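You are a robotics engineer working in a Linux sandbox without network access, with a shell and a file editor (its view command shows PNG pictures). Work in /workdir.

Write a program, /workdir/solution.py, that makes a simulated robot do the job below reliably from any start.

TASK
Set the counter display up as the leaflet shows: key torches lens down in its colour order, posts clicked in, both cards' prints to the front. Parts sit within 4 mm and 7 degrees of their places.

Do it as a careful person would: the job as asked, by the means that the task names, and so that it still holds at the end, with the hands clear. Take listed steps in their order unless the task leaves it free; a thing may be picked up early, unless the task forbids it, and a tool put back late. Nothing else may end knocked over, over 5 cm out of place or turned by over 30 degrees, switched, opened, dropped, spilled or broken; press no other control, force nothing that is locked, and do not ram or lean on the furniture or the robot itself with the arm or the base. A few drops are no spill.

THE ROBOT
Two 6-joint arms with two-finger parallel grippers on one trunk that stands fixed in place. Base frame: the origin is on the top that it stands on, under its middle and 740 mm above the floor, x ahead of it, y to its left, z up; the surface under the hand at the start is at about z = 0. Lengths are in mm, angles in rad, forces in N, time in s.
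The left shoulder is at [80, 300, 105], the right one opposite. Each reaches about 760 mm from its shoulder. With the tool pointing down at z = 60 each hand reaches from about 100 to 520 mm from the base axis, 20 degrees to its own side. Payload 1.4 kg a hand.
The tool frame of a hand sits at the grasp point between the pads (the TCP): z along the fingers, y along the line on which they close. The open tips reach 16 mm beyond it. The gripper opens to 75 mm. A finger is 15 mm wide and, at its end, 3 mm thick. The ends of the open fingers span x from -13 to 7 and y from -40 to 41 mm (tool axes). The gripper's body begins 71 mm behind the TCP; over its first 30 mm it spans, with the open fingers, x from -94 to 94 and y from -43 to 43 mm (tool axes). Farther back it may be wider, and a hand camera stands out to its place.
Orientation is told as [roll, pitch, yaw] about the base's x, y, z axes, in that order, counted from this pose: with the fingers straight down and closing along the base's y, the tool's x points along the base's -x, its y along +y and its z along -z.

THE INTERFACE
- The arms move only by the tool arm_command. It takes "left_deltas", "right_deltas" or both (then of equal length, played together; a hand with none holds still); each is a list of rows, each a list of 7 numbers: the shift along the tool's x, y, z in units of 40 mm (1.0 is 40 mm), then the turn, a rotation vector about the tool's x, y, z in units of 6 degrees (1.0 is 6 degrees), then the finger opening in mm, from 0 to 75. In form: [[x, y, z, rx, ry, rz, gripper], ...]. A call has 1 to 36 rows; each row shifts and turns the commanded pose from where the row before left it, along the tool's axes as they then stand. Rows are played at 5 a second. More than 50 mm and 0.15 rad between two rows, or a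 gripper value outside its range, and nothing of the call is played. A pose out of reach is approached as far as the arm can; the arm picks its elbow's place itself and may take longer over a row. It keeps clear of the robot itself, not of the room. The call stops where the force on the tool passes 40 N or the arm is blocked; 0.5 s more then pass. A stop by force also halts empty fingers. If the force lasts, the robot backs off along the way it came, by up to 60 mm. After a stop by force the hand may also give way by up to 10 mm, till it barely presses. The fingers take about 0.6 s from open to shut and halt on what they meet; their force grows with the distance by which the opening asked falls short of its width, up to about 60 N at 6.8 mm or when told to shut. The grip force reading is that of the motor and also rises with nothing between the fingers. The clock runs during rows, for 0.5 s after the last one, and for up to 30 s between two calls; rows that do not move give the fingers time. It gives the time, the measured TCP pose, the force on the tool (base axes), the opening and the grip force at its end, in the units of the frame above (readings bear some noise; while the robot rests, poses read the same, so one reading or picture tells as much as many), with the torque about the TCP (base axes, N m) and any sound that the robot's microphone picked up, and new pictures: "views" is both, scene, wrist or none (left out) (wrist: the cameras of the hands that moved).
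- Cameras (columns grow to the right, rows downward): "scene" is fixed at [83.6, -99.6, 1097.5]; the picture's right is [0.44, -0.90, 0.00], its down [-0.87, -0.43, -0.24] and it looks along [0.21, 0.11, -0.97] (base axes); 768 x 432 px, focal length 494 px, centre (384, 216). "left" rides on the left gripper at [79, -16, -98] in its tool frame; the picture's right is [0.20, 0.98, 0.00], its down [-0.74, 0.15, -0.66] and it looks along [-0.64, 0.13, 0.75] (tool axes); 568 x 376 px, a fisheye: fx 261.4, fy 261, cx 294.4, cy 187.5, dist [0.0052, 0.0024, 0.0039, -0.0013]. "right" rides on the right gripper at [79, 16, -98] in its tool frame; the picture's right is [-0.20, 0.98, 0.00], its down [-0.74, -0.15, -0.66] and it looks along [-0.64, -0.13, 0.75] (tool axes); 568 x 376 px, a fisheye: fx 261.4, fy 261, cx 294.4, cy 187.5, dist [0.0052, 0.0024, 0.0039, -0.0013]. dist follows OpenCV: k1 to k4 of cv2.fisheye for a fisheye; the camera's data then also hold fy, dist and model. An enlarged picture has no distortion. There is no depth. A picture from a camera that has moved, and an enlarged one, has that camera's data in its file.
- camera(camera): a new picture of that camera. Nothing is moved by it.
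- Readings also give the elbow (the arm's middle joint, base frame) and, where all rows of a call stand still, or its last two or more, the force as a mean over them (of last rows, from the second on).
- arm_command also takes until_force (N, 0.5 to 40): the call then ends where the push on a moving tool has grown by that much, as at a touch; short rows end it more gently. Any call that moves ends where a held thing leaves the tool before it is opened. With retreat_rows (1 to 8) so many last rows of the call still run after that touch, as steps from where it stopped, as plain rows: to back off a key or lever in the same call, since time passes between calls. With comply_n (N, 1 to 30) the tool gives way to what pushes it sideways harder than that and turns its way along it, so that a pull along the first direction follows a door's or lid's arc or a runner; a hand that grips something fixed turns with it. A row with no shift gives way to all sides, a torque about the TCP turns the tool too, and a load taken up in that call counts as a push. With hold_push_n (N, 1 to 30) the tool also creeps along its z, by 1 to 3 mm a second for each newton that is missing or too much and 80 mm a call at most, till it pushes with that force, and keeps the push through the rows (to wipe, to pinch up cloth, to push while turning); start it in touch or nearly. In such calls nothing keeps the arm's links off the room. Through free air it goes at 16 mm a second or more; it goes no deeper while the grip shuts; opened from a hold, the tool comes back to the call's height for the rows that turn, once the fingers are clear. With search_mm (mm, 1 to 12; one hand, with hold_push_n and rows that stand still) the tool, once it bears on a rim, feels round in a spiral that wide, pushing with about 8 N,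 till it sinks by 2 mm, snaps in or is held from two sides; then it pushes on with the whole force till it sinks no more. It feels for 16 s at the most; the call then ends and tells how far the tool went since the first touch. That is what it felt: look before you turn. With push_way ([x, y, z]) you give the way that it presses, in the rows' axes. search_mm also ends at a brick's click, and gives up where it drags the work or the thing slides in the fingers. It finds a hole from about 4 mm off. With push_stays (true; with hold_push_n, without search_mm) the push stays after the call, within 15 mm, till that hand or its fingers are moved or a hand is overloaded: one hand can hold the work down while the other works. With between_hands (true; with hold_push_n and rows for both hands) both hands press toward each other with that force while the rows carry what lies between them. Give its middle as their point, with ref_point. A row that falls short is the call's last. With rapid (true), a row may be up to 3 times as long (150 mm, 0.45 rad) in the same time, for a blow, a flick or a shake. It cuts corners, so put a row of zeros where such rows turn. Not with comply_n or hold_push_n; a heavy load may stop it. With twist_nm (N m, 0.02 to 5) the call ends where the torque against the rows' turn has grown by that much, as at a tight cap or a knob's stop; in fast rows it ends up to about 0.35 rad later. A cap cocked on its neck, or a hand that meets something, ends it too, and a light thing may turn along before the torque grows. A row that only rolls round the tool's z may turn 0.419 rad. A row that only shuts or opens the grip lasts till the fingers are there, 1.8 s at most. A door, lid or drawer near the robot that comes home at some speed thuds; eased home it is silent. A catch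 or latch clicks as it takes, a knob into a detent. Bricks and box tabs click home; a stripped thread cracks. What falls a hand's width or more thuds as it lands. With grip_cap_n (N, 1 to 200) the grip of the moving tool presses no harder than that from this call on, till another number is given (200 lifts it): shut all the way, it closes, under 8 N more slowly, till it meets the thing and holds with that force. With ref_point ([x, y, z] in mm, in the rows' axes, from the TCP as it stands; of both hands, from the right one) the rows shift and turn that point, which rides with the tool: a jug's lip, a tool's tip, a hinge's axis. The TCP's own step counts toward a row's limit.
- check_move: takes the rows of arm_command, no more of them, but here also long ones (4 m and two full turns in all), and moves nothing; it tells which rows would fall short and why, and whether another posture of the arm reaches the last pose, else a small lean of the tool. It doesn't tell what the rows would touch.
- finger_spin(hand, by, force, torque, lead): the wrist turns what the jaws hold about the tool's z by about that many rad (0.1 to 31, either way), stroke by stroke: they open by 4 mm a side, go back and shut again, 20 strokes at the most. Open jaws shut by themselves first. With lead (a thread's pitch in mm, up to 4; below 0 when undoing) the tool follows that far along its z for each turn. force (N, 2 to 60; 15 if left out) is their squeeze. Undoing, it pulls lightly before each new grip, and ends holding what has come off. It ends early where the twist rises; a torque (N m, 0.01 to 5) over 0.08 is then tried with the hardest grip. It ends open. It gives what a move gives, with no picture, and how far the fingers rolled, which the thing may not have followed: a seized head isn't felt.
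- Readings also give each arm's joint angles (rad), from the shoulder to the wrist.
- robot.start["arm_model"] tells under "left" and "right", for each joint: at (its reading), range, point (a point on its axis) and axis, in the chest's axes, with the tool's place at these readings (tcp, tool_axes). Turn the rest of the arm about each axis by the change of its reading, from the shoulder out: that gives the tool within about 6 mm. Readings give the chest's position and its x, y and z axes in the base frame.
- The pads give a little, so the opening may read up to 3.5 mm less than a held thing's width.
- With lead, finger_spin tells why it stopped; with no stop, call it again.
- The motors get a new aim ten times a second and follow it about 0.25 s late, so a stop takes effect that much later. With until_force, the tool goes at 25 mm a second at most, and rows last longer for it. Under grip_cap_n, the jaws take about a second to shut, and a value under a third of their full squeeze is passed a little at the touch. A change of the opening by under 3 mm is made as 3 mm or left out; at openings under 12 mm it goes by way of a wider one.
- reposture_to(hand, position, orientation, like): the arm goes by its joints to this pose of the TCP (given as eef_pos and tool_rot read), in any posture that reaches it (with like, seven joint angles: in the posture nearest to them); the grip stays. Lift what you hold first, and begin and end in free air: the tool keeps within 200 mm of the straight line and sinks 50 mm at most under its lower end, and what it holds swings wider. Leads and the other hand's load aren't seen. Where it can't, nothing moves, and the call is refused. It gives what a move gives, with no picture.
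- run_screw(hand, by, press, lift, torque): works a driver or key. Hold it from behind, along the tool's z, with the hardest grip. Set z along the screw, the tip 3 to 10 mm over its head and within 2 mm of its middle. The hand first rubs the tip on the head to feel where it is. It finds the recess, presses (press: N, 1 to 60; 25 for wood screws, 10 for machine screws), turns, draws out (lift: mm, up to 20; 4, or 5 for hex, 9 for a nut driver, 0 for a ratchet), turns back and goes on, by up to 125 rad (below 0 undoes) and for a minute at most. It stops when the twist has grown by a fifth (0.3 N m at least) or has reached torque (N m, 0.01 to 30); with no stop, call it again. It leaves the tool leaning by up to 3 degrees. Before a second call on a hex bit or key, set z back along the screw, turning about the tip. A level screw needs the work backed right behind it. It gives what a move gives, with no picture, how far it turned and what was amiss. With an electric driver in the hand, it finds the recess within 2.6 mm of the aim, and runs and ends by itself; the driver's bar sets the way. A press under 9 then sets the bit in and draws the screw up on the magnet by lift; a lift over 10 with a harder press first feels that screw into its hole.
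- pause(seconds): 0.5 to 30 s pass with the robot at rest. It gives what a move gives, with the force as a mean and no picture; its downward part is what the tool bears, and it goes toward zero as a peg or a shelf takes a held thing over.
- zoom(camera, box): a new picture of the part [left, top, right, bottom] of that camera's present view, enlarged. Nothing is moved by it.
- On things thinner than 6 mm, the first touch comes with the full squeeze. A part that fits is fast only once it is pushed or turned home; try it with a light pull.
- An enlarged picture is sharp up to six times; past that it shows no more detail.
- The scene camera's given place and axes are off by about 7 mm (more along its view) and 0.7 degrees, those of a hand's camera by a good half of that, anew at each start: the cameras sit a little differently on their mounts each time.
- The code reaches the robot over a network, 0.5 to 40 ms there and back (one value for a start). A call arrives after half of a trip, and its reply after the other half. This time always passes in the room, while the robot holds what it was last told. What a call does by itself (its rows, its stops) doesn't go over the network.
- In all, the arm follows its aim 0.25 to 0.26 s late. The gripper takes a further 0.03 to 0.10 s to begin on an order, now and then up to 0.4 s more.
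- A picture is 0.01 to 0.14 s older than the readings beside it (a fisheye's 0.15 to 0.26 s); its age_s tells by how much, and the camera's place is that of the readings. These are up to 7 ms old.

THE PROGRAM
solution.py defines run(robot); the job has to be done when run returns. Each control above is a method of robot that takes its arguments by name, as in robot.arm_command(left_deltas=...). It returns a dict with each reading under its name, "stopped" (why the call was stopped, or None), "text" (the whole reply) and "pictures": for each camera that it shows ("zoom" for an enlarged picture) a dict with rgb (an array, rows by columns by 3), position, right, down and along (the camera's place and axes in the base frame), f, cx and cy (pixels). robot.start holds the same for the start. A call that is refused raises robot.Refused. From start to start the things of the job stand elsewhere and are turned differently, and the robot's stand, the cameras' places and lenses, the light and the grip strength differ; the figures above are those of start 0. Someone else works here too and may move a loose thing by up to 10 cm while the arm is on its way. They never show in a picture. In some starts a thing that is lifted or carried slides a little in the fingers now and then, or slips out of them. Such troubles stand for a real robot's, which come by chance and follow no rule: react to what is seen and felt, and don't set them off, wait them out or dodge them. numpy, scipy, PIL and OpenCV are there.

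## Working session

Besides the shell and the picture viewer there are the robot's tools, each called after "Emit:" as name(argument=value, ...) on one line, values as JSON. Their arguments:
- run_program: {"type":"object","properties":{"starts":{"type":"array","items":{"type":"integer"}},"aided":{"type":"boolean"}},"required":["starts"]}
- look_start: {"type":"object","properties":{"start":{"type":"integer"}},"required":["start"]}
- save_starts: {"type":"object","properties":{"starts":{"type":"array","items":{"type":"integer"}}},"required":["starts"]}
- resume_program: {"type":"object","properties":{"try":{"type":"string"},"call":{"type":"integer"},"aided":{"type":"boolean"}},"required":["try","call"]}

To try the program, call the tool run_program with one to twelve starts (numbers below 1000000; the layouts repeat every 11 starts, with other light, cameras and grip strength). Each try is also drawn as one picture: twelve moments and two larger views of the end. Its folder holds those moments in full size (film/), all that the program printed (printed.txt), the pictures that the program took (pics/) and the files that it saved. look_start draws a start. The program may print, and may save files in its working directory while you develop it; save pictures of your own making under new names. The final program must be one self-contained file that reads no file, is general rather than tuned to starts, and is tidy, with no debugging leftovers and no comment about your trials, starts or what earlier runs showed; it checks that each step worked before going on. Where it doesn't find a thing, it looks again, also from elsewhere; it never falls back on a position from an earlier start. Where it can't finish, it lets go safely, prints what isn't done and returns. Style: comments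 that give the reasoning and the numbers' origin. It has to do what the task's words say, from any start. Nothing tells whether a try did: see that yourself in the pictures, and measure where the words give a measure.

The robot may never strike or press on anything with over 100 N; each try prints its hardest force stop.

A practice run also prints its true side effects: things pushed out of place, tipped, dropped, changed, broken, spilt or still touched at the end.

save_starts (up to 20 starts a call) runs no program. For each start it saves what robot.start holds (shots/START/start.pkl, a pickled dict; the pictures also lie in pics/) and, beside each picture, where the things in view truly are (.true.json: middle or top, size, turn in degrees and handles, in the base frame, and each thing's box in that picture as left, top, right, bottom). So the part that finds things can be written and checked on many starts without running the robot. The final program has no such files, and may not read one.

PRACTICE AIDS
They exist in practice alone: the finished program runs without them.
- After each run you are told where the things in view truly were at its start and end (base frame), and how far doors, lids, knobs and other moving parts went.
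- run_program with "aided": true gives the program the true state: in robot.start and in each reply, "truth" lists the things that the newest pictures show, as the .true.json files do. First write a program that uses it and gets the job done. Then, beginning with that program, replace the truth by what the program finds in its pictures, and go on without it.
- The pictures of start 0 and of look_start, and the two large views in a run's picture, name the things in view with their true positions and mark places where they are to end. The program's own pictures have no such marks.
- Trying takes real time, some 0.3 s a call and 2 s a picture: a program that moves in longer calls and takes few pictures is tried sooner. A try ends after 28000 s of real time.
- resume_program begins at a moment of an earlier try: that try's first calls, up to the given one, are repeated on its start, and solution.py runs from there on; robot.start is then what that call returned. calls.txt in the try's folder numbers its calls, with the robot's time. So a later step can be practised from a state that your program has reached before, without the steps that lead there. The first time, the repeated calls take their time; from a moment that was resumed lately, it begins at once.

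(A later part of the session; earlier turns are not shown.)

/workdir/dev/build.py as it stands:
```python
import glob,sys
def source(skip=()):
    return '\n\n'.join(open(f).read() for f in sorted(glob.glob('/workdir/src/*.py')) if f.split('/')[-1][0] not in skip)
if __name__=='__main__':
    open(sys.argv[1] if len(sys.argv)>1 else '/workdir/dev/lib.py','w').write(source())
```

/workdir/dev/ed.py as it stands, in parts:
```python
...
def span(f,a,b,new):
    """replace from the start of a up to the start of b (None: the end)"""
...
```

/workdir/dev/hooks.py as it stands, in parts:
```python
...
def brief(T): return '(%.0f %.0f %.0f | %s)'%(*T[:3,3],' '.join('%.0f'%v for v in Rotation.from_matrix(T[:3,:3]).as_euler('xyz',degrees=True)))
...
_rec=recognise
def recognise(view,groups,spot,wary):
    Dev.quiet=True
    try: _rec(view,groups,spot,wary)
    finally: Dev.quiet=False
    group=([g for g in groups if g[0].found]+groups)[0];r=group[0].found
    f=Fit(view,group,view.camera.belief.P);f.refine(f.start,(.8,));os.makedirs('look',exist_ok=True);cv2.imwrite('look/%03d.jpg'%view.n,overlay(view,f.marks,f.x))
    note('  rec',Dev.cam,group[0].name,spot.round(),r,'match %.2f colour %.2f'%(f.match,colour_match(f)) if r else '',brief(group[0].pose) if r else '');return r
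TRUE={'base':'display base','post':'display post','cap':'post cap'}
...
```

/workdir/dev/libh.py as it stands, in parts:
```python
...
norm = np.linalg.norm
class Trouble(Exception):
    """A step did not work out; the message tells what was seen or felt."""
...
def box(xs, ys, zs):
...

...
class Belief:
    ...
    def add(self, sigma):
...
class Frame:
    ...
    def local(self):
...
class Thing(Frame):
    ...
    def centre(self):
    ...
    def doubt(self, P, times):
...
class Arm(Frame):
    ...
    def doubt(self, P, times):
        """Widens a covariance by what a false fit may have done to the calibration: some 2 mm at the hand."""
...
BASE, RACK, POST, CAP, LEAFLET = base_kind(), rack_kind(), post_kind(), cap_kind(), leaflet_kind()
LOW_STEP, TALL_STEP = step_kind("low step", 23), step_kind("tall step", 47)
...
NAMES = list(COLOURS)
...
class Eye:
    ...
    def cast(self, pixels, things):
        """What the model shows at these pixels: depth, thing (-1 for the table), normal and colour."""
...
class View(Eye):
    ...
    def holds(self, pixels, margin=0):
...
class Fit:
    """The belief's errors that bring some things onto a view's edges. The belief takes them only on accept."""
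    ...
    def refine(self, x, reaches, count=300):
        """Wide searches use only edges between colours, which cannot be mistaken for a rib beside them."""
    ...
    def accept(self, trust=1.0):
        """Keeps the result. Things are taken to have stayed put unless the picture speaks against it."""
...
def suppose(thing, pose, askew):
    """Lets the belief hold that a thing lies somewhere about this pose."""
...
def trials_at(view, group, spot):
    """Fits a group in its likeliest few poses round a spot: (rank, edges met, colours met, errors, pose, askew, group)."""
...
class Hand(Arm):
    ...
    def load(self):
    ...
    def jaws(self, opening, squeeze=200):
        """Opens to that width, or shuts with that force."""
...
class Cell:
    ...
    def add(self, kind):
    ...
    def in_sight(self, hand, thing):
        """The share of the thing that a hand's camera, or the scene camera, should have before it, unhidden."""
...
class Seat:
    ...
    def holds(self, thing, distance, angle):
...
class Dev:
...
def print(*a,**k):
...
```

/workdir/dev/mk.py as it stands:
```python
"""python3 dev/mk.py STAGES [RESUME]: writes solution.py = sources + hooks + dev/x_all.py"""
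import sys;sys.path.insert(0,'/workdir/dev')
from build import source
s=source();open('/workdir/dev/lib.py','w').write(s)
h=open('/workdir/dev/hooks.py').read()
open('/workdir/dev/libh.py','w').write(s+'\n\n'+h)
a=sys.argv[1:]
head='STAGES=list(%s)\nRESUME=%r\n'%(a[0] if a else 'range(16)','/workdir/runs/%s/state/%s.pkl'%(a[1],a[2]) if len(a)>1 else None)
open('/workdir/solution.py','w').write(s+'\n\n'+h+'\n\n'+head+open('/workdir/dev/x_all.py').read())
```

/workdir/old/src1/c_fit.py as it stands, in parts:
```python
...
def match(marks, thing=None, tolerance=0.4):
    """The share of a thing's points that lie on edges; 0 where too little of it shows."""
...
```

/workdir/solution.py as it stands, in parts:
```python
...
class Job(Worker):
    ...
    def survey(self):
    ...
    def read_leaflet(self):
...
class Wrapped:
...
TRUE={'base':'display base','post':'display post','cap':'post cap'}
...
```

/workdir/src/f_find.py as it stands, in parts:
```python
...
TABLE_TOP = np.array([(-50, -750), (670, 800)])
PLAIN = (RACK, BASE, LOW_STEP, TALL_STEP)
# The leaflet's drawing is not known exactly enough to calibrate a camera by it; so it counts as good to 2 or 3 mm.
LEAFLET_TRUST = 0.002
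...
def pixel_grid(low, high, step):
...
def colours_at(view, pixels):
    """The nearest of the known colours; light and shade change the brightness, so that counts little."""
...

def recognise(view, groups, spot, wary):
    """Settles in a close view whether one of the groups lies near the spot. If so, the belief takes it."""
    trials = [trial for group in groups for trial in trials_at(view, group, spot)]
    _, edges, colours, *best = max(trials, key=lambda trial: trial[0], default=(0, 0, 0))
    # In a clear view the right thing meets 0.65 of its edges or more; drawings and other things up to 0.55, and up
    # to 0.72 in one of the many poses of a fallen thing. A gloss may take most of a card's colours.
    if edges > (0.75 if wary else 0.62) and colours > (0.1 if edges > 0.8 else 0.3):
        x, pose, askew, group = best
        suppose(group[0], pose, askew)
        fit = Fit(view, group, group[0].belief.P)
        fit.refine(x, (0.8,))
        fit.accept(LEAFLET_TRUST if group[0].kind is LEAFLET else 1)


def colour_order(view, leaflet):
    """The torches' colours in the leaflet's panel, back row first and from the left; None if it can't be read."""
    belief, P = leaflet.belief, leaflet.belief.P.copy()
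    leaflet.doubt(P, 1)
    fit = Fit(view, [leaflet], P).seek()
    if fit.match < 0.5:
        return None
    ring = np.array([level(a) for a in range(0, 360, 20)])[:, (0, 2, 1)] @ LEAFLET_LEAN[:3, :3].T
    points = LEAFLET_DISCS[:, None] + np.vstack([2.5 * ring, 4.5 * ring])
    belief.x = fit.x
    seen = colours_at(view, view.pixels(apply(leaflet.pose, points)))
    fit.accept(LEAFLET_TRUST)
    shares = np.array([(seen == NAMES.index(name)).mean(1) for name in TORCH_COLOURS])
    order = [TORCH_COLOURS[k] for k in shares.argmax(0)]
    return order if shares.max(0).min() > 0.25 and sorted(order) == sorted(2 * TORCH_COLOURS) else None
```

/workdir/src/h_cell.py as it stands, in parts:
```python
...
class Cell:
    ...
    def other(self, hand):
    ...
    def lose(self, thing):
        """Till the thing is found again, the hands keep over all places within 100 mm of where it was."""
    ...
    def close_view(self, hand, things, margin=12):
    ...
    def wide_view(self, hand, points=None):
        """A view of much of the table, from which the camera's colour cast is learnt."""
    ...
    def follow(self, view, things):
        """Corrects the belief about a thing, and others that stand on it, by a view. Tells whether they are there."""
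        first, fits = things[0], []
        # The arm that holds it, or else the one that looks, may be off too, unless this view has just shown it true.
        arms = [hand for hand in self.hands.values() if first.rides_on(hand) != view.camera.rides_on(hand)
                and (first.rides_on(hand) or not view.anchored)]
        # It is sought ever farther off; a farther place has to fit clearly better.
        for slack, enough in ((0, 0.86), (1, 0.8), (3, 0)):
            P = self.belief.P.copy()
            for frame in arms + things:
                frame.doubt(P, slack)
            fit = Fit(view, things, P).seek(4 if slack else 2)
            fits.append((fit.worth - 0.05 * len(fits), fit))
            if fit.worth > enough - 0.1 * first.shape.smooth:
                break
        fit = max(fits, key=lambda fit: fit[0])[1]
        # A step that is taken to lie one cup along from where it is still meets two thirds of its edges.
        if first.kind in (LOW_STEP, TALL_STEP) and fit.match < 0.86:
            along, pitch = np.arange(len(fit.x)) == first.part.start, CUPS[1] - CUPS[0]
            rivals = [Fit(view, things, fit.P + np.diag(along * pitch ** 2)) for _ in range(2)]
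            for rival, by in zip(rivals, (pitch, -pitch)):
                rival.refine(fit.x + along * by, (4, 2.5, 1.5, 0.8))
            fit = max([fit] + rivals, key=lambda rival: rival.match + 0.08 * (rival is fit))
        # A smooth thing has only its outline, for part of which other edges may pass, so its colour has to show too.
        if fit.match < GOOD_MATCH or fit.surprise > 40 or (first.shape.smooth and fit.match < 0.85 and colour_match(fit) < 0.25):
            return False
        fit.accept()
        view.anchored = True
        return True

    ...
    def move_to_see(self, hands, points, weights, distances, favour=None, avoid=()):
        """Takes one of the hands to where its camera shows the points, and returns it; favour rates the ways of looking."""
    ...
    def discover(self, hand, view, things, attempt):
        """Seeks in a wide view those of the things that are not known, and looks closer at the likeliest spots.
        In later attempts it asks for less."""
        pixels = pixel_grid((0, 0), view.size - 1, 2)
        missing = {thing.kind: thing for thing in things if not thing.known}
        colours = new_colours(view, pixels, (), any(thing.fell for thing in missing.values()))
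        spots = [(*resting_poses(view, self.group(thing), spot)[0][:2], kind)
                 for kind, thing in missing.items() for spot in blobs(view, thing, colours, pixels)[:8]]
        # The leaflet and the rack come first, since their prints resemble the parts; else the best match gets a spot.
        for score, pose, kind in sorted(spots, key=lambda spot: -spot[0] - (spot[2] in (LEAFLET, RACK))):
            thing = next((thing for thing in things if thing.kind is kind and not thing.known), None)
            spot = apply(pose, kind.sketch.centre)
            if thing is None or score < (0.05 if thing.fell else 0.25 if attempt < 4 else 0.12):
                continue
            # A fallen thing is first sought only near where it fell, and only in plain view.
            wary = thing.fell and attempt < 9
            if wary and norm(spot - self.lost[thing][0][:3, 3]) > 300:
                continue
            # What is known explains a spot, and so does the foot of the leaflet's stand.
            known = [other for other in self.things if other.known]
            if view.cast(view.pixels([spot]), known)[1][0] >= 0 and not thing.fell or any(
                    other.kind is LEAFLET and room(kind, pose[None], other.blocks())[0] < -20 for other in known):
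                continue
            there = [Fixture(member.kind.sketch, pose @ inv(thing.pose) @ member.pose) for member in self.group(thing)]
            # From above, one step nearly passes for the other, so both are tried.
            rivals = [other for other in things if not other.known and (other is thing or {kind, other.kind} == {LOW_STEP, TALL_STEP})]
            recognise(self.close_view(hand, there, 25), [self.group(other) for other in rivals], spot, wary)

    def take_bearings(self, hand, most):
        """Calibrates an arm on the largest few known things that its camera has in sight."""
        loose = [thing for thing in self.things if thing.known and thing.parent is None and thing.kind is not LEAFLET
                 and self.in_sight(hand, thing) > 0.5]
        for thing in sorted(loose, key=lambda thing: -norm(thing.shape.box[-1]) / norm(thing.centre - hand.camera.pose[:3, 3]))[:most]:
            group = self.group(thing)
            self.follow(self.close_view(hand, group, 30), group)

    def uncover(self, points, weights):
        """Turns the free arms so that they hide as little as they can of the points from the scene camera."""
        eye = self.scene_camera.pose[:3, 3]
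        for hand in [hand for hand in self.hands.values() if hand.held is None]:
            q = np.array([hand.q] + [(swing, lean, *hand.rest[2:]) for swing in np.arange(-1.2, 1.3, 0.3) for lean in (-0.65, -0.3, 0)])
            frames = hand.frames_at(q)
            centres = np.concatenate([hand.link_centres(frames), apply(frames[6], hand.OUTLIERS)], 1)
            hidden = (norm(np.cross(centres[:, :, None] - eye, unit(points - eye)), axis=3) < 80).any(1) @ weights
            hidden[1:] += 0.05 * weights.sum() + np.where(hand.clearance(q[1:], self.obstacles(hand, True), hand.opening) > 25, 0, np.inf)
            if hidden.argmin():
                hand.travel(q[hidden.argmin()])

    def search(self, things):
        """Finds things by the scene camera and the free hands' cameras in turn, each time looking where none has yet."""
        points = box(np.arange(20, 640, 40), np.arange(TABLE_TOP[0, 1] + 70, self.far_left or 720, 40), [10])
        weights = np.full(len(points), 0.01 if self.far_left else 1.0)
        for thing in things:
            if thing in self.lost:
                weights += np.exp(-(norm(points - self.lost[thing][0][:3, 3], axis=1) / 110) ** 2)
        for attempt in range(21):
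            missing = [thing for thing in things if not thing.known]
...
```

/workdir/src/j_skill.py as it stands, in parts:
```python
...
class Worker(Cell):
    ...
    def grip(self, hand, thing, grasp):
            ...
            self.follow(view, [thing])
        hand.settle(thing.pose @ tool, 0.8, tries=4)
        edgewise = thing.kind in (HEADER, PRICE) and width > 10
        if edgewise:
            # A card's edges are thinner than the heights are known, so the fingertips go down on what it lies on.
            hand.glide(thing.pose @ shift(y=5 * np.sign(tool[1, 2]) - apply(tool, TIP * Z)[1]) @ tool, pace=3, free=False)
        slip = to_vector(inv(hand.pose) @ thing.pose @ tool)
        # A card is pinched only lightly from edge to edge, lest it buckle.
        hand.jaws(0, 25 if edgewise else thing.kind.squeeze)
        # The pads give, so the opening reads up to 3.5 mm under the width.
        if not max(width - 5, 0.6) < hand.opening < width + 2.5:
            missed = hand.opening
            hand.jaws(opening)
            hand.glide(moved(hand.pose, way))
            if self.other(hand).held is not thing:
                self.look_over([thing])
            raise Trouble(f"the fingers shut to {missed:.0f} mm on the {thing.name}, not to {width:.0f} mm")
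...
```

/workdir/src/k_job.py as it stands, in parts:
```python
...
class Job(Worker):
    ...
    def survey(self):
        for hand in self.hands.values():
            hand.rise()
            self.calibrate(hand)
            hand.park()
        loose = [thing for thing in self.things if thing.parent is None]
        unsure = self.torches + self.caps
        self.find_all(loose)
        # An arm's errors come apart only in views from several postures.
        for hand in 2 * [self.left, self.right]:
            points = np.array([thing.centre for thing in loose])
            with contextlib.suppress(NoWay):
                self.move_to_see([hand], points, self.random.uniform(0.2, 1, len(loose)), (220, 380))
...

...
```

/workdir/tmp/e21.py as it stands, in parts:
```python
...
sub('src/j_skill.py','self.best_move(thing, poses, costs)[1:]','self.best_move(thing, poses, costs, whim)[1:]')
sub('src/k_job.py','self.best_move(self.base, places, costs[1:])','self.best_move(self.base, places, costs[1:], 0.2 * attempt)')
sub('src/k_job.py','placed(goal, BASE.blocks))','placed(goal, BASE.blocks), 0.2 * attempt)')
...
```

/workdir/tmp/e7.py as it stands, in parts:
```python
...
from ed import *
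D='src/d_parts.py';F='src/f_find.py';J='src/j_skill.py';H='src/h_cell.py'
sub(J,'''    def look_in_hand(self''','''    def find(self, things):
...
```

View /workdir/dev/v.png

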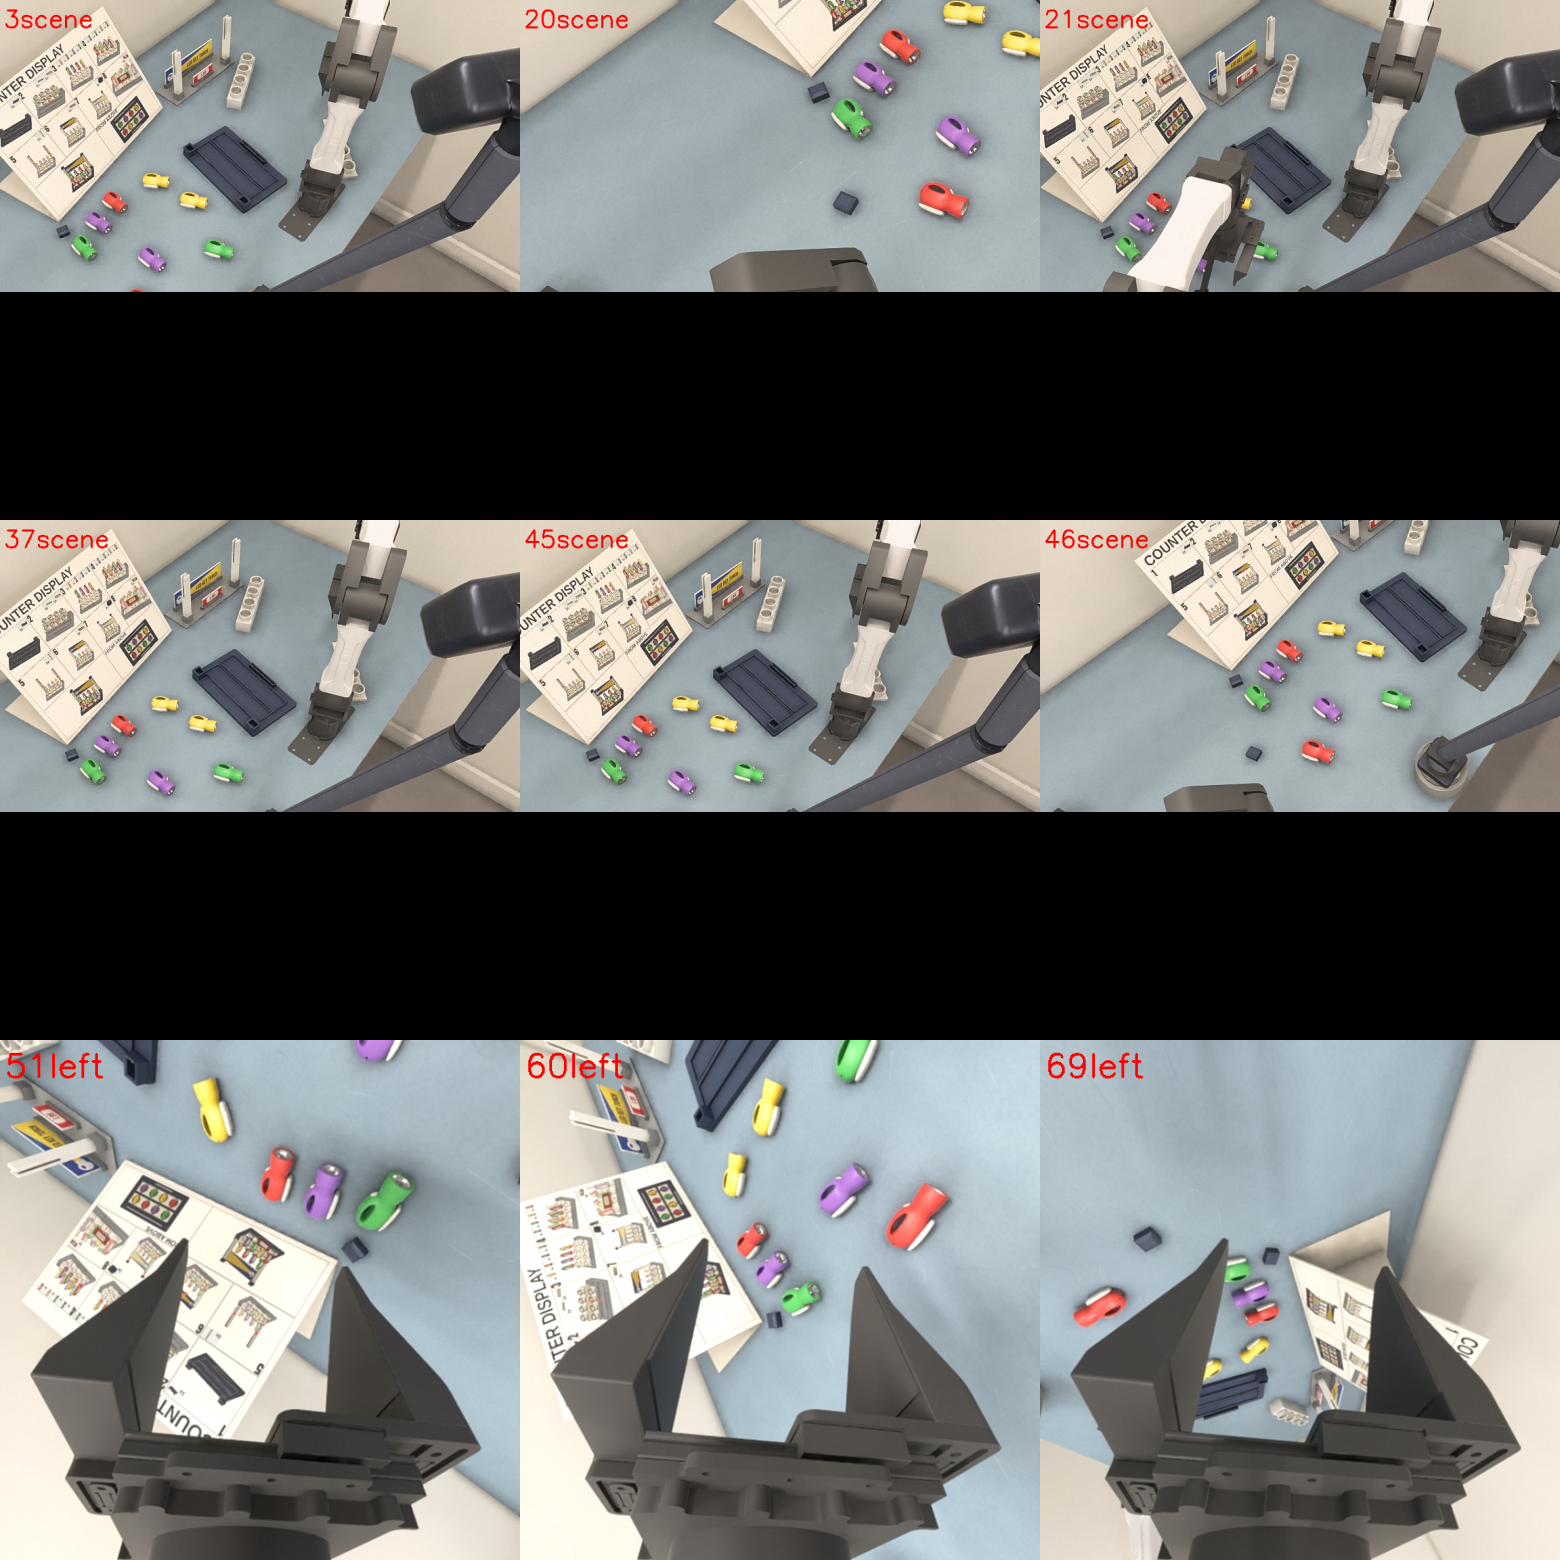

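```bash
cd /workdir; grep -h "rec .* step .* True" runs/02[4-9]*/log.txt runs/03*/log.txt | awk '{for(i=1;i<=NF;i++) if($i=="match") print $5,$6,$(i+1),$(i+3)}' | sort -k3 -n | awk '{printf "%s %s %s %s | ", $1,$2,$3,$4} END{print ""}'; cat src/e_fit.py | sed -n 1,303p | grep -n "GOOD_MATCH\|def \|class " ; cat src/b_belief.py
```

```text
scene low 0.67 0.94 | left low 0.68 0.63 | left low 0.72 0.49 | scene tall 0.76 0.69 | left low 0.77 0.49 | left low 0.77 0.57 | scene low 0.77 0.33 | scene low 0.77 0.63 | scene low 0.82 0.42 | scene low 0.82 0.52 | scene low 0.82 0.91 | scene low 0.83 0.87 | scene tall 0.83 0.56 | right tall 0.84 0.93 | scene low 0.84 0.90 | scene tall 0.84 0.93 | scene low 0.85 0.65 | scene low 0.85 0.95 | scene tall 0.85 0.87 | scene tall 0.85 0.92 | scene tall 0.85 0.95 | left low 0.86 0.76 | right low 0.86 0.67 | scene low 0.86 0.33 | right low 0.87 0.92 | scene tall 0.87 0.81 | scene tall 0.87 0.88 | scene tall 0.87 0.91 | scene low 0.88 0.67 | scene low 0.88 0.76 | scene low 0.88 0.81 | scene low 0.88 0.85 | scene low 0.88 0.97 | scene tall 0.88 0.52 | scene tall 0.88 0.87 | scene tall 0.88 0.95 | scene low 0.89 0.51 | scene low 0.89 0.85 | scene low 0.89 0.88 | scene low 0.89 0.93 | scene tall 0.89 0.39 | scene tall 0.89 0.89 | scene tall 0.89 0.92 | scene tall 0.89 0.93 | scene tall 0.89 0.95 | left low 0.90 0.95 | scene low 0.90 0.50 | scene low 0.90 0.93 | scene tall 0.90 0.96 | scene tall 0.90 0.96 | left low 0.91 0.90 | left tall 0.91 0.92 | right tall 0.91 0.91 | scene low 0.91 0.39 | scene low 0.91 0.89 | scene low 0.91 0.91 | scene low 0.91 0.96 | scene tall 0.91 0.84 | scene tall 0.91 0.88 | scene tall 0.91 0.93 | scene tall 0.91 0.94 | scene tall 0.91 0.95 | scene tall 0.91 0.96 | scene tall 0.91 0.96 | scene tall 0.91 0.96 | left low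 0.92 0.95 | left tall 0.92 0.94 | scene low 0.92 0.47 | scene low 0.92 0.78 | scene low 0.92 0.83 | scene low 0.92 0.93 | scene low 0.92 0.96 | scene low 0.92 0.96 | scene low 0.92 0.98 | scene tall 0.92 0.90 | scene tall 0.92 0.92 | scene tall 0.92 0.96 | scene tall 0.92 0.97 | right low 0.93 0.30 | right low 0.93 0.90 | scene low 0.93 0.95 | scene tall 0.93 0.36 | scene tall 0.93 0.39 | scene tall 0.93 0.90 | scene tall 0.93 0.94 | scene tall 0.93 0.94 | scene tall 0.93 0.96 | left low 0.94 0.98 | scene low 0.94 0.96 | scene tall 0.94 0.62 | scene tall 0.94 0.94 | scene tall 0.94 0.95 | scene tall 0.94 0.95 | scene tall 0.94 0.97 | scene low 0.95 0.95 | scene low 0.95 0.95 | scene low 0.95 0.95 | scene low 0.95 0.95 | scene low 0.95 0.97 | scene tall 0.95 0.76 | scene tall 0.95 0.86 | scene tall 0.95 0.94 | scene tall 0.95 0.95 | scene tall 0.95 0.97 | left low 0.96 0.84 | left low 0.96 0.88 | scene tall 0.96 0.83 | scene tall 0.96 0.91 | scene tall 0.96 0.93 | scene low 0.97 0.81 | scene low 0.97 0.94 | scene tall 0.97 0.97 | 
8:GOOD_MATCH = 0.6
11:class Fixture:
14:    def __init__(self, shape, local, parent=None):
18:    def pose(self):
21:    def twists(self):
25:class Eye:
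28:    def __init__(self, camera, f, centre):
31:    def pixels(self, points):
35:    def rays(self, pixels):
39:    def on_level(self, pixels, z):
43:    def cast(self, pixels, things):
75:class View(Eye):
78:    def __init__(self, picture, camera, scene, tint=0.0):
86:    def holds(self, pixels, margin=0):
89:    def sample(self, pixels):
94:class Marks:
97:    def __init__(self, view, thing, outline=False, count=300):
145:    def __len__(self):
148:    def search(self, reach):
172:    def projection(self):
180:    def misses(self):
184:    def equations(self, width):
192:    def agreement(self):
197:class Fit:
200:    def __init__(self, view, things, covariance):
206:    def mark(self, outline, count):
215:    def gathered(self, name):
218:    def update(self, P):
225:    def refine(self, x, reaches, count=300):
250:    def worth(self):
253:    def seek(self, tries=4):
295:    def accept(self, trust=1.0):
# ----------------------------------------------------------------------------
# What is believed: one Kalman filter over all poses and calibrations
# ----------------------------------------------------------------------------
class Belief:
    """The errors of all poses, with their joint covariance.

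    The hands lie some degrees from where they are read, and the parts' lead-ins are under 2 mm wide. In one
    filter every look at a part also calibrates the arm that looks, and a held part and its seat that show in
    the same picture are known to each other much better than either is known in the room."""

    def __init__(self):
        self.x, self.P = np.zeros(0), np.zeros((0, 0))

    def add(self, sigma):
        first = len(self.x)
        self.x = np.r_[self.x, np.zeros(len(sigma))]
        self.P = block_diag(self.P, np.diag(np.square(sigma)))
        return slice(first, len(self.x))

    def fade(self, part, keep, covariance):
        """Keeps a share of what is known of some errors; the rest is drawn anew with that covariance."""
        self.x[part] *= keep
        self.P[part] *= keep
        self.P[:, part] *= keep
        self.P[part, part] += (1 - keep ** 2) * covariance


def spread(xy, z, lean, yaw):
    """Standard deviations of a pose, from mm and degrees."""
    return np.array([xy, xy, z, lean * DEG, lean * DEG, yaw * DEG])


# How far a thing may have gone unseen: on the table, in a seat, and in the fingers (the tool's axes).
NUDGED = spread(4, 0.02, 0.02, 4)
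ASKEW = spread(4, 3, 3, 4)  # fallen on something else
LIFTED = spread(0.7, 3, 1.5, 1)
SPUN = spread(0.7, 3, 1.5, 8)  # a round foot in a cup
CAUGHT = spread(0.2, 0.1, 0.4, 0.3)  # a post that has clicked in
SLID = np.array([3, 0.5, 3, 1.5 * DEG, 5 * DEG, 1.5 * DEG])


class Frame:
    """An uncertain pose that may ride on a parent's."""

    def __init__(self, belief, home, sigma, parent=None):
        self.belief, self.home, self.parent = belief, home, parent
        self.part, self.found = belief.add(sigma), True

    @property
    def local(self):
        return self.home @ from_vector(self.belief.x[self.part])

    @property
    def pose(self):
        return self.local if self.parent is None else self.parent.pose @ self.local

    def twists(self):
        """How the pose moves with each of the belief's errors (6 x errors, in the room's axes)."""
        A = np.zeros((6, len(self.belief.x))) if self.parent is None else self.parent.twists()
        A[:, self.part] = twist_map(self.pose)
        return A

    def rides_on(self, other):
        return self is other or (self.parent is not None and self.parent.rides_on(other))

    @property
    def known(self):
        return self.found and (self.parent is None or self.parent.known)


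class Thing(Frame):
    """A loose part of some kind. Its slack is how far it may have gone unseen from where it is believed."""

    def __init__(self, belief, kind):
        super().__init__(belief, np.eye(4), np.ones(6))
        self.kind, self.shape, self.name = kind, kind.shape, kind.name
        self.found, self.slack, self.seat, self.fell = False, np.eye(6), None, False

    @property
    def centre(self):
        return apply(self.pose, self.shape.centre)

    def covariance(self, sigma, about=None):
        """Deviations along and about a frame (else the room's axes at the thing's middle), as a covariance."""
        B = twist_map(inv(self.pose) @ (shift(*self.centre) if about is None else about)) * sigma
        return B @ B.T

    def put(self, pose, sigma, slack, parent=None, about=None):
        """Forgets where the thing was; from now on it is at this pose, on the table or on a parent."""
        self.parent, self.home = parent, pose if parent is None else inv(parent.pose) @ pose
        self.found, self.seat = True, None
        self.belief.fade(self.part, 0.0, np.zeros((6, 6)))
        self.belief.P[self.part, self.part] = self.covariance(sigma, about)
        self.slack = self.covariance(slack, about)

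    def doubt(self, P, times):
        P[self.part, self.part] += times ** 2 * self.slack

    @property
    def stack(self):
        """The thing and all that it stands on, the lowest first."""
        return (self.parent.stack if isinstance(self.parent, Thing) else []) + [self]

    def blocks(self):
        return placed(self.pose, self.kind.blocks)
```

```bash
cd /workdir; python3 dev/mk.py; cat > tmp/t3.py <<'E'
import sys,glob,re;sys.path.insert(0,'/workdir/dev')
from snap import *
import libh
Dev.quiet=True
runs=sorted(glob.glob('/workdir/runs/03[0-3]*'))[int(sys.argv[1])::2]
for run in runs:
    if not os.path.exists(run+'/log.txt'): continue
    for l in open(run+'/log.txt'):
        if 'read_leaflet' in l: break
        m=re.match(r'\[(\d+) .*rec (\w+) (low|tall) step \[(.*?)\] True match (\S+)',l)
        if not m: continue
        try: c,v=load(run+'/snap/%03d.pkl'%int(m[1]))
        except Exception as e: continue
        spot=np.array(m[4].split(),float)
        tr=min([t for t in Dev.truth if 'step' in t['name']],key=lambda t:norm(np.array(t['centre'])-spot),default=None)
        out=[]
        for t in c.things:
            if 'step' in t.name:
                if t.found: t=c.add(t.kind)
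                T=trials_at(v,[t],spot);b=max(T,key=lambda x:x[0],default=(0,0,0))
                out.append('%s %.2f e%.2f c%.2f'%(t.name[:4],*b[:3]))
                if t.name.startswith(m[3]) and T:
                    suppose(t,b[4],False);c.belief.x=b[3];sight=c.in_sight(None if m[2]=='scene' else c.hands[m[2]],t);t.found=False
                if len(out)==2: break
        print(run[-11:],m[2],'said',m[3],'true',tr and tr['name'],'|',' | '.join(out),'sight %.2f'%sight,flush=True)
E
(timeout 560 python3 -W ignore tmp/t3.py 0 > tmp/t3a.txt 2>&1 &) ; timeout 560 python3 -W ignore tmp/t3.py 1 > tmp/t3b.txt 2>&1; cat tmp/t3a.txt tmp/t3b.txt | cut -c1-150
```

```text
030_start42 scene said tall true tall step | tall 1.62 e0.97 c0.93 | low  1.18 e0.60 c0.84 sight 0.86
030_start42 scene said low true low step | tall 1.07 e0.63 c0.62 | low  1.51 e0.90 c0.85 sight 0.94
030_start44 scene said tall true tall step | tall 1.18 e0.86 c0.57 | low  0.92 e0.48 c0.65 sight 0.50
030_start44 scene said low true low step | tall 0.81 e0.67 c0.18 | low  1.42 e0.84 c0.92 sight 0.74
030_start46 scene said low true low step | tall 0.93 e0.58 c0.51 | low  1.36 e0.83 c0.87 sight 0.74
030_start46 scene said tall true tall step | tall 1.64 e0.91 c0.97 | low  1.06 e0.47 c0.79 sight 1.00
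030_start48 scene said tall true tall step | tall 1.63 e0.92 c0.97 | low  1.21 e0.61 c0.82 sight 1.00
030_start48 scene said low true low step | tall 0.76 e0.67 c0.11 | low  1.01 e0.78 c0.33 sight 0.37
030_start50 scene said tall true tall step | tall 1.58 e0.90 c0.93 | low  1.12 e0.50 c0.80 sight 1.00
030_start50 scene said low true low step | tall 1.12 e0.61 c0.63 | low  1.63 e0.92 c0.93 sight 1.00
030_start52 scene said tall true tall step | tall 1.59 e0.92 c0.92 | low  1.19 e0.59 c0.80 sight 1.00
030_start52 scene said low true low step | tall 1.03 e0.58 c0.53 | low  1.56 e0.90 c0.88 sight 0.99
031_start54 scene said tall true tall step | tall 1.10 e0.88 c0.39 | low  0.76 e0.52 c0.48 sight 0.28
031_start54 scene said low true low step | tall 0.78 e0.66 c0.17 | low  1.23 e0.92 c0.50 sight 0.38
031_start56 scene said low true low step | tall 1.52 e0.81 c0.95 | low  1.60 e0.88 c0.97 sight 1.00
031_start56 scene said tall true tall step | tall 1.39 e0.85 c0.87 | low  1.21 e0.67 c0.90 sight 0.66
031_start58 scene said low true low step | tall 0.81 e0.55 c0.31 | low  1.60 e0.93 c0.95 sight 1.00
031_start58 scene said tall true tall step | tall 1.52 e0.94 c0.94 | low  1.11 e0.58 c0.84 sight 0.75
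031_start60 scene said tall true tall step | tall 1.32 e0.94 c0.62 | low  0.81 e0.57 c0.38 sight 0.48
031_start60 left said low true low step | tall 0.00 e0.00 c0.00 | low  1.21 e0.76 c0.57 sight 1.00
031_start62 scene said tall true tall step | tall 1.51 e0.84 c0.93 | low  1.18 e0.54 c0.90 sight 1.00
031_start62 scene said low true low step | tall 1.02 e0.63 c0.59 | low  1.55 e0.92 c0.96 sight 0.78
032_start64 scene said tall true tall step | tall 1.55 e0.95 c0.86 | low  1.00 e0.48 c0.75 sight 0.82
032_start64 scene said low true low step | tall 0.94 e0.67 c0.41 | low  1.24 e0.85 c0.65 sight 0.56
032_start66 scene said tall true tall step | tall 1.54 e0.95 c0.83 | low  1.01 e0.53 c0.76 sight 0.91
032_start66 scene said low true low step | tall 0.74 e0.57 c0.21 | low  1.59 e0.96 c0.81 sight 1.00
032_start68 right said tall true tall step | tall 1.52 e0.90 c0.91 | low  0.91 e0.33 c0.79 sight 0.93
032_start68 right said low true low step | tall 0.56 e0.37 c0.12 | low  1.22 e0.92 c0.30 sight 0.46
032_start70 scene said tall true tall step | tall 1.69 e0.95 c0.97 | low  1.30 e0.69 c0.84 sight 1.00
032_start70 scene said low true low step | tall 1.03 e0.68 c0.44 | low  1.69 e0.95 c0.95 sight 1.00
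032_start72 scene said tall true tall step | tall 1.16 e0.92 c0.39 | low  0.90 e0.71 c0.33 sight 0.37
032_start72 left said low true low step | tall 0.00 e0.00 c0.00 | low  1.41 e0.85 c0.78 sight 1.00
032_start74 scene said low true low step | tall 0.82 e0.69 c0.21 | low  1.12 e0.91 c0.40 sight 0.46
032_start74 left said tall true tall step | tall 1.61 e0.92 c0.94 | low  0.95 e0.40 c0.74 sight 0.96
033_start76 scene said tall true tall step | tall 1.55 e0.87 c0.92 | low  1.07 e0.48 c0.80 sight 1.00
033_start76 scene said low true low step | tall 1.06 e0.57 c0.61 | low  1.49 e0.82 c0.91 sight 1.00
033_start78 scene said low true low step | tall 1.20 e0.66 c0.69 | low  1.66 e0.94 c0.97 sight 1.00
033_start78 scene said tall true tall step | tall 1.39 e0.89 c0.80 | low  0.84 e0.39 c0.72 sight 0.56
033_start80 scene said low true low step | tall 0.90 e0.58 c0.39 | low  1.61 e0.91 c0.96 sight 1.00
033_start80 scene said tall true tall step | tall 1.41 e0.91 c0.83 | low  1.09 e0.65 c0.64 sight 0.63
033_start82 scene said tall true tall step | tall 1.63 e0.93 c0.93 | low  1.21 e0.62 c0.82 sight 1.00
033_start82 left said low true low step | tall 0.00 e0.00 c0.00 | low  1.15 e0.69 c0.63 sight 0.90
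033_start84 scene said low true tall step | tall 1.19 e0.75 c0.75 | low  0.95 e0.45 c0.79 sight 0.65
030_start43 scene said tall true tall step | tall 1.56 e0.93 c0.96 | low  1.23 e0.64 c0.84 sight 0.83
030_start43 scene said low true low step | tall 0.51 e0.44 c0.07 | low  1.10 e0.86 c0.42 sight 0.36
030_start45 scene said tall true tall step | tall 1.57 e0.91 c0.89 | low  1.37 e0.82 c0.79 sight 1.00
030_start45 scene said low true low step | tall 1.05 e0.66 c0.58 | low  1.64 e0.97 c0.94 sight 0.99
030_start47 scene said low true low step | tall 0.94 e0.62 c0.38 | low  1.64 e0.95 c0.96 sight 1.00
030_start47 scene said tall true tall step | tall 1.42 e0.96 c0.75 | low  1.12 e0.71 c0.60 sight 0.59
030_start49 scene said tall true tall step | tall 1.61 e0.92 c0.94 | low  1.19 e0.58 c0.84 sight 1.00
030_start49 left said low true low step | tall 0.00 e0.00 c0.00 | low  1.57 e0.92 c0.90 sight 1.00
030_start51 scene said tall true tall step | tall 1.59 e0.94 c0.95 | low  1.16 e0.50 c0.90 sight 0.90
030_start51 scene said low true low step | tall 0.73 e0.56 c0.27 | low  1.19 e0.90 c0.47 sight 0.32
031_start53 scene said tall true tall step | tall 1.58 e0.92 c0.90 | low  1.16 e0.54 c0.80 sight 1.00
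031_start53 scene said low true low step | tall 1.17 e0.66 c0.64 | low  1.51 e0.84 c0.95 sight 0.97
031_start55 scene said tall true tall step | tall 1.53 e0.88 c0.87 | low  1.15 e0.61 c0.74 sight 1.00
031_start55 scene said low true low step | tall 0.89 e0.55 c0.42 | low  1.59 e0.94 c0.88 sight 1.00
031_start57 scene said tall true tall step | tall 1.62 e0.94 c0.95 | low  1.40 e0.72 c0.92 sight 1.00
031_start57 right said low true low step | tall 0.51 e0.37 c0.18 | low  1.30 e0.87 c0.67 sight 0.60
031_start59 scene said tall true tall step | tall 1.61 e0.90 c0.96 | low  1.43 e0.82 c0.83 sight 1.00
031_start59 left said low true low step | tall 0.87 e0.37 c0.67 | low  1.61 e0.93 c0.95 sight 0.89
031_start61 scene said tall true tall step | tall 1.67 e0.96 c0.97 | low  1.22 e0.61 c0.83 sight 1.00
031_start61 left said low true low step | tall 0.00 e0.00 c0.00 | low  1.56 e0.96 c0.88 sight 1.00
031_start63 scene said tall true tall step | tall 1.57 e0.92 c0.88 | low  1.13 e0.57 c0.76 sight 1.00
031_start63 scene said low true low step | tall 0.95 e0.60 c0.48 | low  1.47 e0.90 c0.81 sight 0.87
032_start65 scene said tall true tall step | tall 1.66 e0.91 c0.96 | low  0.96 e0.37 c0.83 sight 0.96
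032_start65 scene said low true low step | tall 0.84 e0.75 c0.15 | low  1.01 e0.82 c0.30 sight 0.27
032_start67 scene said tall true tall step | tall 1.55 e0.88 c0.92 | low  1.27 e0.64 c0.83 sight 1.00
032_start67 left said low true low step | tall 0.76 e0.39 c0.35 | low  1.65 e0.94 c0.97 sight 1.00
032_start69 scene said low true low step | tall 0.91 e0.55 c0.41 | low  1.61 e0.95 c0.95 sight 1.00
032_start69 scene said tall true tall step | tall 1.54 e0.87 c0.91 | low  1.00 e0.45 c0.73 sight 0.93
032_start71 scene said low true low step | tall 0.77 e0.62 c0.18 | low  1.14 e0.82 c0.52 sight 0.42
032_start71 left said tall true tall step | tall 1.60 e0.92 c0.92 | low  0.94 e0.40 c0.74 sight 1.00
032_start73 scene said tall true low step | tall 1.22 e0.75 c0.69 | low  1.23 e0.66 c0.83 sight 0.83
032_start73 scene said low true tall step | tall 1.44 e0.85 c0.94 | low  1.26 e0.66 c0.94 sight 0.79
033_start75 scene said tall true tall step | tall 1.59 e0.95 c0.90 | low  1.20 e0.61 c0.78 sight 1.00
033_start75 scene said low true low step | tall 1.12 e0.66 c0.58 | low  1.48 e0.85 c0.90 sight 1.00
033_start77 scene said low true low step | tall 1.09 e0.67 c0.53 | low  1.60 e0.93 c0.91 sight 1.00
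033_start77 scene said tall true tall step | tall 1.22 e0.88 c0.52 | low  0.97 e0.66 c0.48 sight 0.62
033_start79 scene said tall true tall step | tall 1.65 e0.92 c0.94 | low  1.32 e0.67 c0.89 sight 1.00
033_start81 scene said tall true tall step | tall 1.62 e0.89 c0.96 | low  1.13 e0.53 c0.83 sight 1.00
033_start81 scene said low true low step | tall 0.86 e0.64 c0.32 | low  1.35 e0.93 c0.67 sight 0.61
033_start83 scene said tall true tall step | tall 1.67 e0.94 c0.96 | low  1.24 e0.63 c0.85 sight 1.00
033_start83 scene said low true low step | tall 0.92 e0.65 c0.40 | low  1.41 e0.91 c0.83 sight 0.67
033_start85 scene said tall true tall step | tall 1.62 e0.91 c0.95 | low  1.03 e0.43 c0.80 sight 1.00
033_start85 scene said low true low step | tall 0.74 e0.56 c0.22 | low  1.41 e0.92 c0.77 sight 0.81
```

```bash
cd /workdir; cp -r src keep/src_w13a; cat > tmp/e1.py <<'E'
import sys;sys.path.insert(0,'/workdir/dev')
from ed import *
span('src/f_find.py','def recognise(view','def colour_order','''def recognise(view, groups, spot, least):
    """Settles in a close view whether one of the groups lies near the spot. The belief takes it if it meets at least
    that share of its edges. Tells whether the spot is still in doubt."""
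    trials = [trial for group in groups for trial in trials_at(view, group, spot)]
    _, edges, colours, *best = max(trials, key=lambda trial: trial[0], default=(0, 0, 0))
    # A gloss may take most of a card's colours.
    if edges > least and colours > (0.1 if edges > 0.8 else 0.3):
        x, pose, askew, group = best
        suppose(group[0], pose, askew)
        fit = Fit(view, group, group[0].belief.P)
        fit.refine(x, (0.8,))
        fit.accept(LEAFLET_TRUST if group[0].kind is LEAFLET else 1)
        return False
    return edges > 0.55 and colours > 0.15


''')
E
cat dev/ed.py
```

```text
def sub(f,a,b,n=1):
    f=f if f.startswith('/') else '/workdir/'+f
    s=open(f).read();assert a in s,(f,a);open(f,'w').write(s.replace(a,b,n))
def span(f,a,b,new):
    """replace from the start of a up to the start of b (None: the end)"""
    f=f if f.startswith('/') else '/workdir/'+f
    s=open(f).read();i=s.index(a);j=len(s) if b is None else s.index(b,i);open(f,'w').write(s[:i]+new+s[j:])
```

```bash
cd /workdir; cat >> tmp/e1.py <<'E'
sub('src/f_find.py','PLAIN = (RACK, BASE, LOW_STEP, TALL_STEP)','STEPS = (LOW_STEP, TALL_STEP)\nPLAIN = (RACK, BASE, *STEPS)')
sub('src/h_cell.py','if first.kind in (LOW_STEP, TALL_STEP) and','if first.kind in STEPS and')
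sub('src/h_cell.py','''        In later attempts it asks for less."""
        pixels = pixel_grid((0, 0), view.size - 1, 2)
''','''        In later attempts it asks for less. Returns the spots that remain in doubt."""
        pixels, doubtful = pixel_grid((0, 0), view.size - 1, 2), []
''')
span('src/h_cell.py','            # From above, one step nearly','    def take_bearings','''            rivals = [other for other in things if not other.known and (other is thing or {kind, other.kind} == set(STEPS))]
            # In a clear view the right thing meets 0.65 of its edges or more, a drawing up to 0.55. One of the many poses
            # of a fallen thing meets up to 0.72 by chance, and from high above one step meets up to 0.82 of the other's.
            least = 0.75 if wary else 0.85 if kind in STEPS and hand is None and attempt < 15 else 0.62
            if recognise(self.close_view(hand, there, 25), [self.group(other) for other in rivals], spot, least):
                doubtful.append(spot)
        return doubtful

''')
sub('src/h_cell.py','hidden[1:] += 0.05 * weights.sum()','hidden[1:] += 0.02 * weights.sum()')
span('src/h_cell.py','    def search(self, things)',None,'''    def ruled_out(self, view, points):
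        """For points on the table: 3 where the view shows it bare or a known part on it, 2 where it shows something
        else, 1 where the robot is in the way, and 0 outside the picture."""
        pixels = view.pixels(points)
        owner = view.cast(pixels, view.scene)[1]
        grades = np.array([1 if body not in self.things else 2 if body.kind is LEAFLET else 3 for body in view.scene] + [2])[owner]
        return (grades + ((owner < 0) & (colours_at(view, pixels[None])[0] == NAMES.index("table")))) * view.holds(pixels, 30)

    def search(self, things):
        """Finds things by the scene camera and the free hands' cameras in turn, each time looking where none has yet."""
        points = box(np.arange(20, 640, 40), np.arange(TABLE_TOP[0, 1] + 70, self.far_left or 720, 40), [10])
        reach = np.min([norm(points - hand.local[:3, 3], axis=1) for hand in self.hands.values()], 0)
        weights, hints = np.where((reach > 80) & (reach < 620), 1.0, 0.1) * (0.01 if self.far_left else 1), []
        for thing in things:
            if thing in self.lost:
                weights += np.exp(-(norm(points - self.lost[thing][0][:3, 3], axis=1) / 110) ** 2)
        for attempt in range(27):
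            missing = [thing for thing in things if not thing.known]
            if not missing:
                return
            if attempt == 11 and any(thing.kind in STEPS for thing in missing):
                # It may have been taken for the other step.
                for step in [thing for thing in self.things if thing.kind in STEPS and thing.known and thing.parent is None]:
                    self.lose(step)
            try:
                if attempt % 3 == 0 or attempt == 1:
                    self.uncover(points, weights)
                    hand, zones = None, [box((0, 620), (y - 300, y + 300), (0, 100)) for y in (-400, 50, 500)]
                else:
                    hand, zones = self.move_to_see([hand for hand in self.hands.values() if hand.held is None], points, weights, (260, 480)), [None]
                    self.take_bearings(hand, 2)
            except NoWay:
                weights = np.sqrt(weights)
                continue
            grades, doubtful = 0, []
            for zone in zones:
                view = self.wide_view(hand, zone)
                doubtful += self.discover(hand, view, missing, attempt)
                grades = np.maximum(grades, self.ruled_out(view, points))
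            # A thing is made out only where all of it shows, so a point counts as its worst neighbour.
            grades = np.array([max(grades[norm(points - point, axis=1) < 60].min(), grade > 0) for point, grade in zip(points, grades)])
            weights *= np.array([1, 0.7 if hand else 1, 0.35, 0.15])[grades]
            for spot in doubtful:
                if all(norm(spot - hint) > 50 for hint in hints):
                    hints.append(spot)
                    weights[norm(points - spot, axis=1) < 70] += weights.sum() / 15
            if self.far_left is None:
                # The job's things stand clear of the side wall, the rack by 310 mm or more.
                self.side_wall = min([self.side_wall] + [thing.centre[1] - (310 if thing.kind is RACK else 180) for thing in things if thing.known])
        if not all(thing.known for thing in things):
            raise Trouble("not found: " + ", ".join(thing.name for thing in things if not thing.known))
''')
sub('src/k_job.py','unsure = self.torches + self.caps','unsure = [self.low_step, self.tall_step] + self.torches + self.caps')
sub('src/j_skill.py','hand.jaws(0, 25 if edgewise','hand.jaws(0, 18 if edgewise')
sub('dev/hooks.py','''def recognise(view,groups,spot,wary):
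    Dev.quiet=True
    try: _rec(view,groups,spot,wary)''','''def recognise(view,groups,spot,wary):
    Dev.quiet=True
    try: doubt=_rec(view,groups,spot,wary)''')
sub('dev/hooks.py',"brief(group[0].pose) if r else '');return r","brief(group[0].pose) if r else 'doubt' if doubt else '');return doubt")
E
python3 tmp/e1.py; cat dev/mkd.py | head -50; cat dev/sum.py
```

```text
"""python3 dev/mkd.py STAGES DROPS CHANCE: the practice build with injected drops"""
import sys,subprocess
subprocess.run(['python3','/workdir/dev/mk.py',sys.argv[1]])
open('/workdir/solution.py','a').write('\nDROPS=%r\nCHANCE=%s\n'%(sys.argv[2].split(','),sys.argv[3])+open('/workdir/dev/x_drop.py').read())
"""python3 dev/sum.py RUN [STARTS...]: what went amiss in each try"""
import sys,glob,re,os
run=sys.argv[1];want=sys.argv[2:]
for d in sorted(glob.glob('/workdir/runs/%s_start*'%run),key=lambda d:int(d.split('start')[-1])):
    k=d.split('start')[-1]
    if want and k not in want: continue
    if not os.path.exists(d+'/log.txt'): print(k,'no log');continue
    L=open(d+'/log.txt').read().split('\n')
    plans=[l for l in L if ' PLAN ' in l]
    steps={s:sum(' %s cost'%s in l for l in plans) for s in('take','set in','hand over','lay down')}
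    print('== start',k,'layout',int(k)%11,[l for l in L if l.startswith('[')][-1].split(']')[0]+']',steps,'unseen',sum('UNSEEN' in l for l in L),'clear',sum('> clear_away' in l for l in L))
    for l in L:
        if 'SAY' in l or 'lower False' in l or '> lose' in l or 'Traceback' in l or ('>>' in l and 'click' not in l and 'snap' not in l) or re.search(r'< (survey|read_leaflet|complete|return_rack|place_base)',l): print('   ',l[:190])
```

```bash
cd /workdir; cat > dev/x_survey.py <<'E'
Dev.seen=[]
_wg=Wrapped.__getattr__
def _keep(s,name):
    f=_wg(s,name)
    def g(**k):
        r=f(**k)
        for t in r.get('truth') or []:
            Dev.seen=[o for o in Dev.seen if o['name']!=t['name'] or norm(np.subtract(o['centre'],t['centre']))>10]+[t]
        return r
    return g
Wrapped.__getattr__=_keep
def _work(s):
    s.survey();n=Dev.n;s.read_leaflet();Dev.truth=Dev.seen;bad=[]
    for t in s.things:
        if t.parent is None:
            name='key torch' if 'torch' in t.name else TRUE.get(t.name,t.name);c=[norm(x['centre']-t.centre) for x in Dev.seen if x['name']==name]
            if c and min(c)>12: bad.append((t.name,round(min(c))))
    print('views',n,'bad',bad,''.join(c[0] for c in s.order))
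Job.work=_work
Job.undone=lambda s,p:[]
E
python3 dev/mk.py; cat dev/x_survey.py >> solution.py; python3 -c "import runpy;runpy.run_path('solution.py')"
```

```text
(no output)
```

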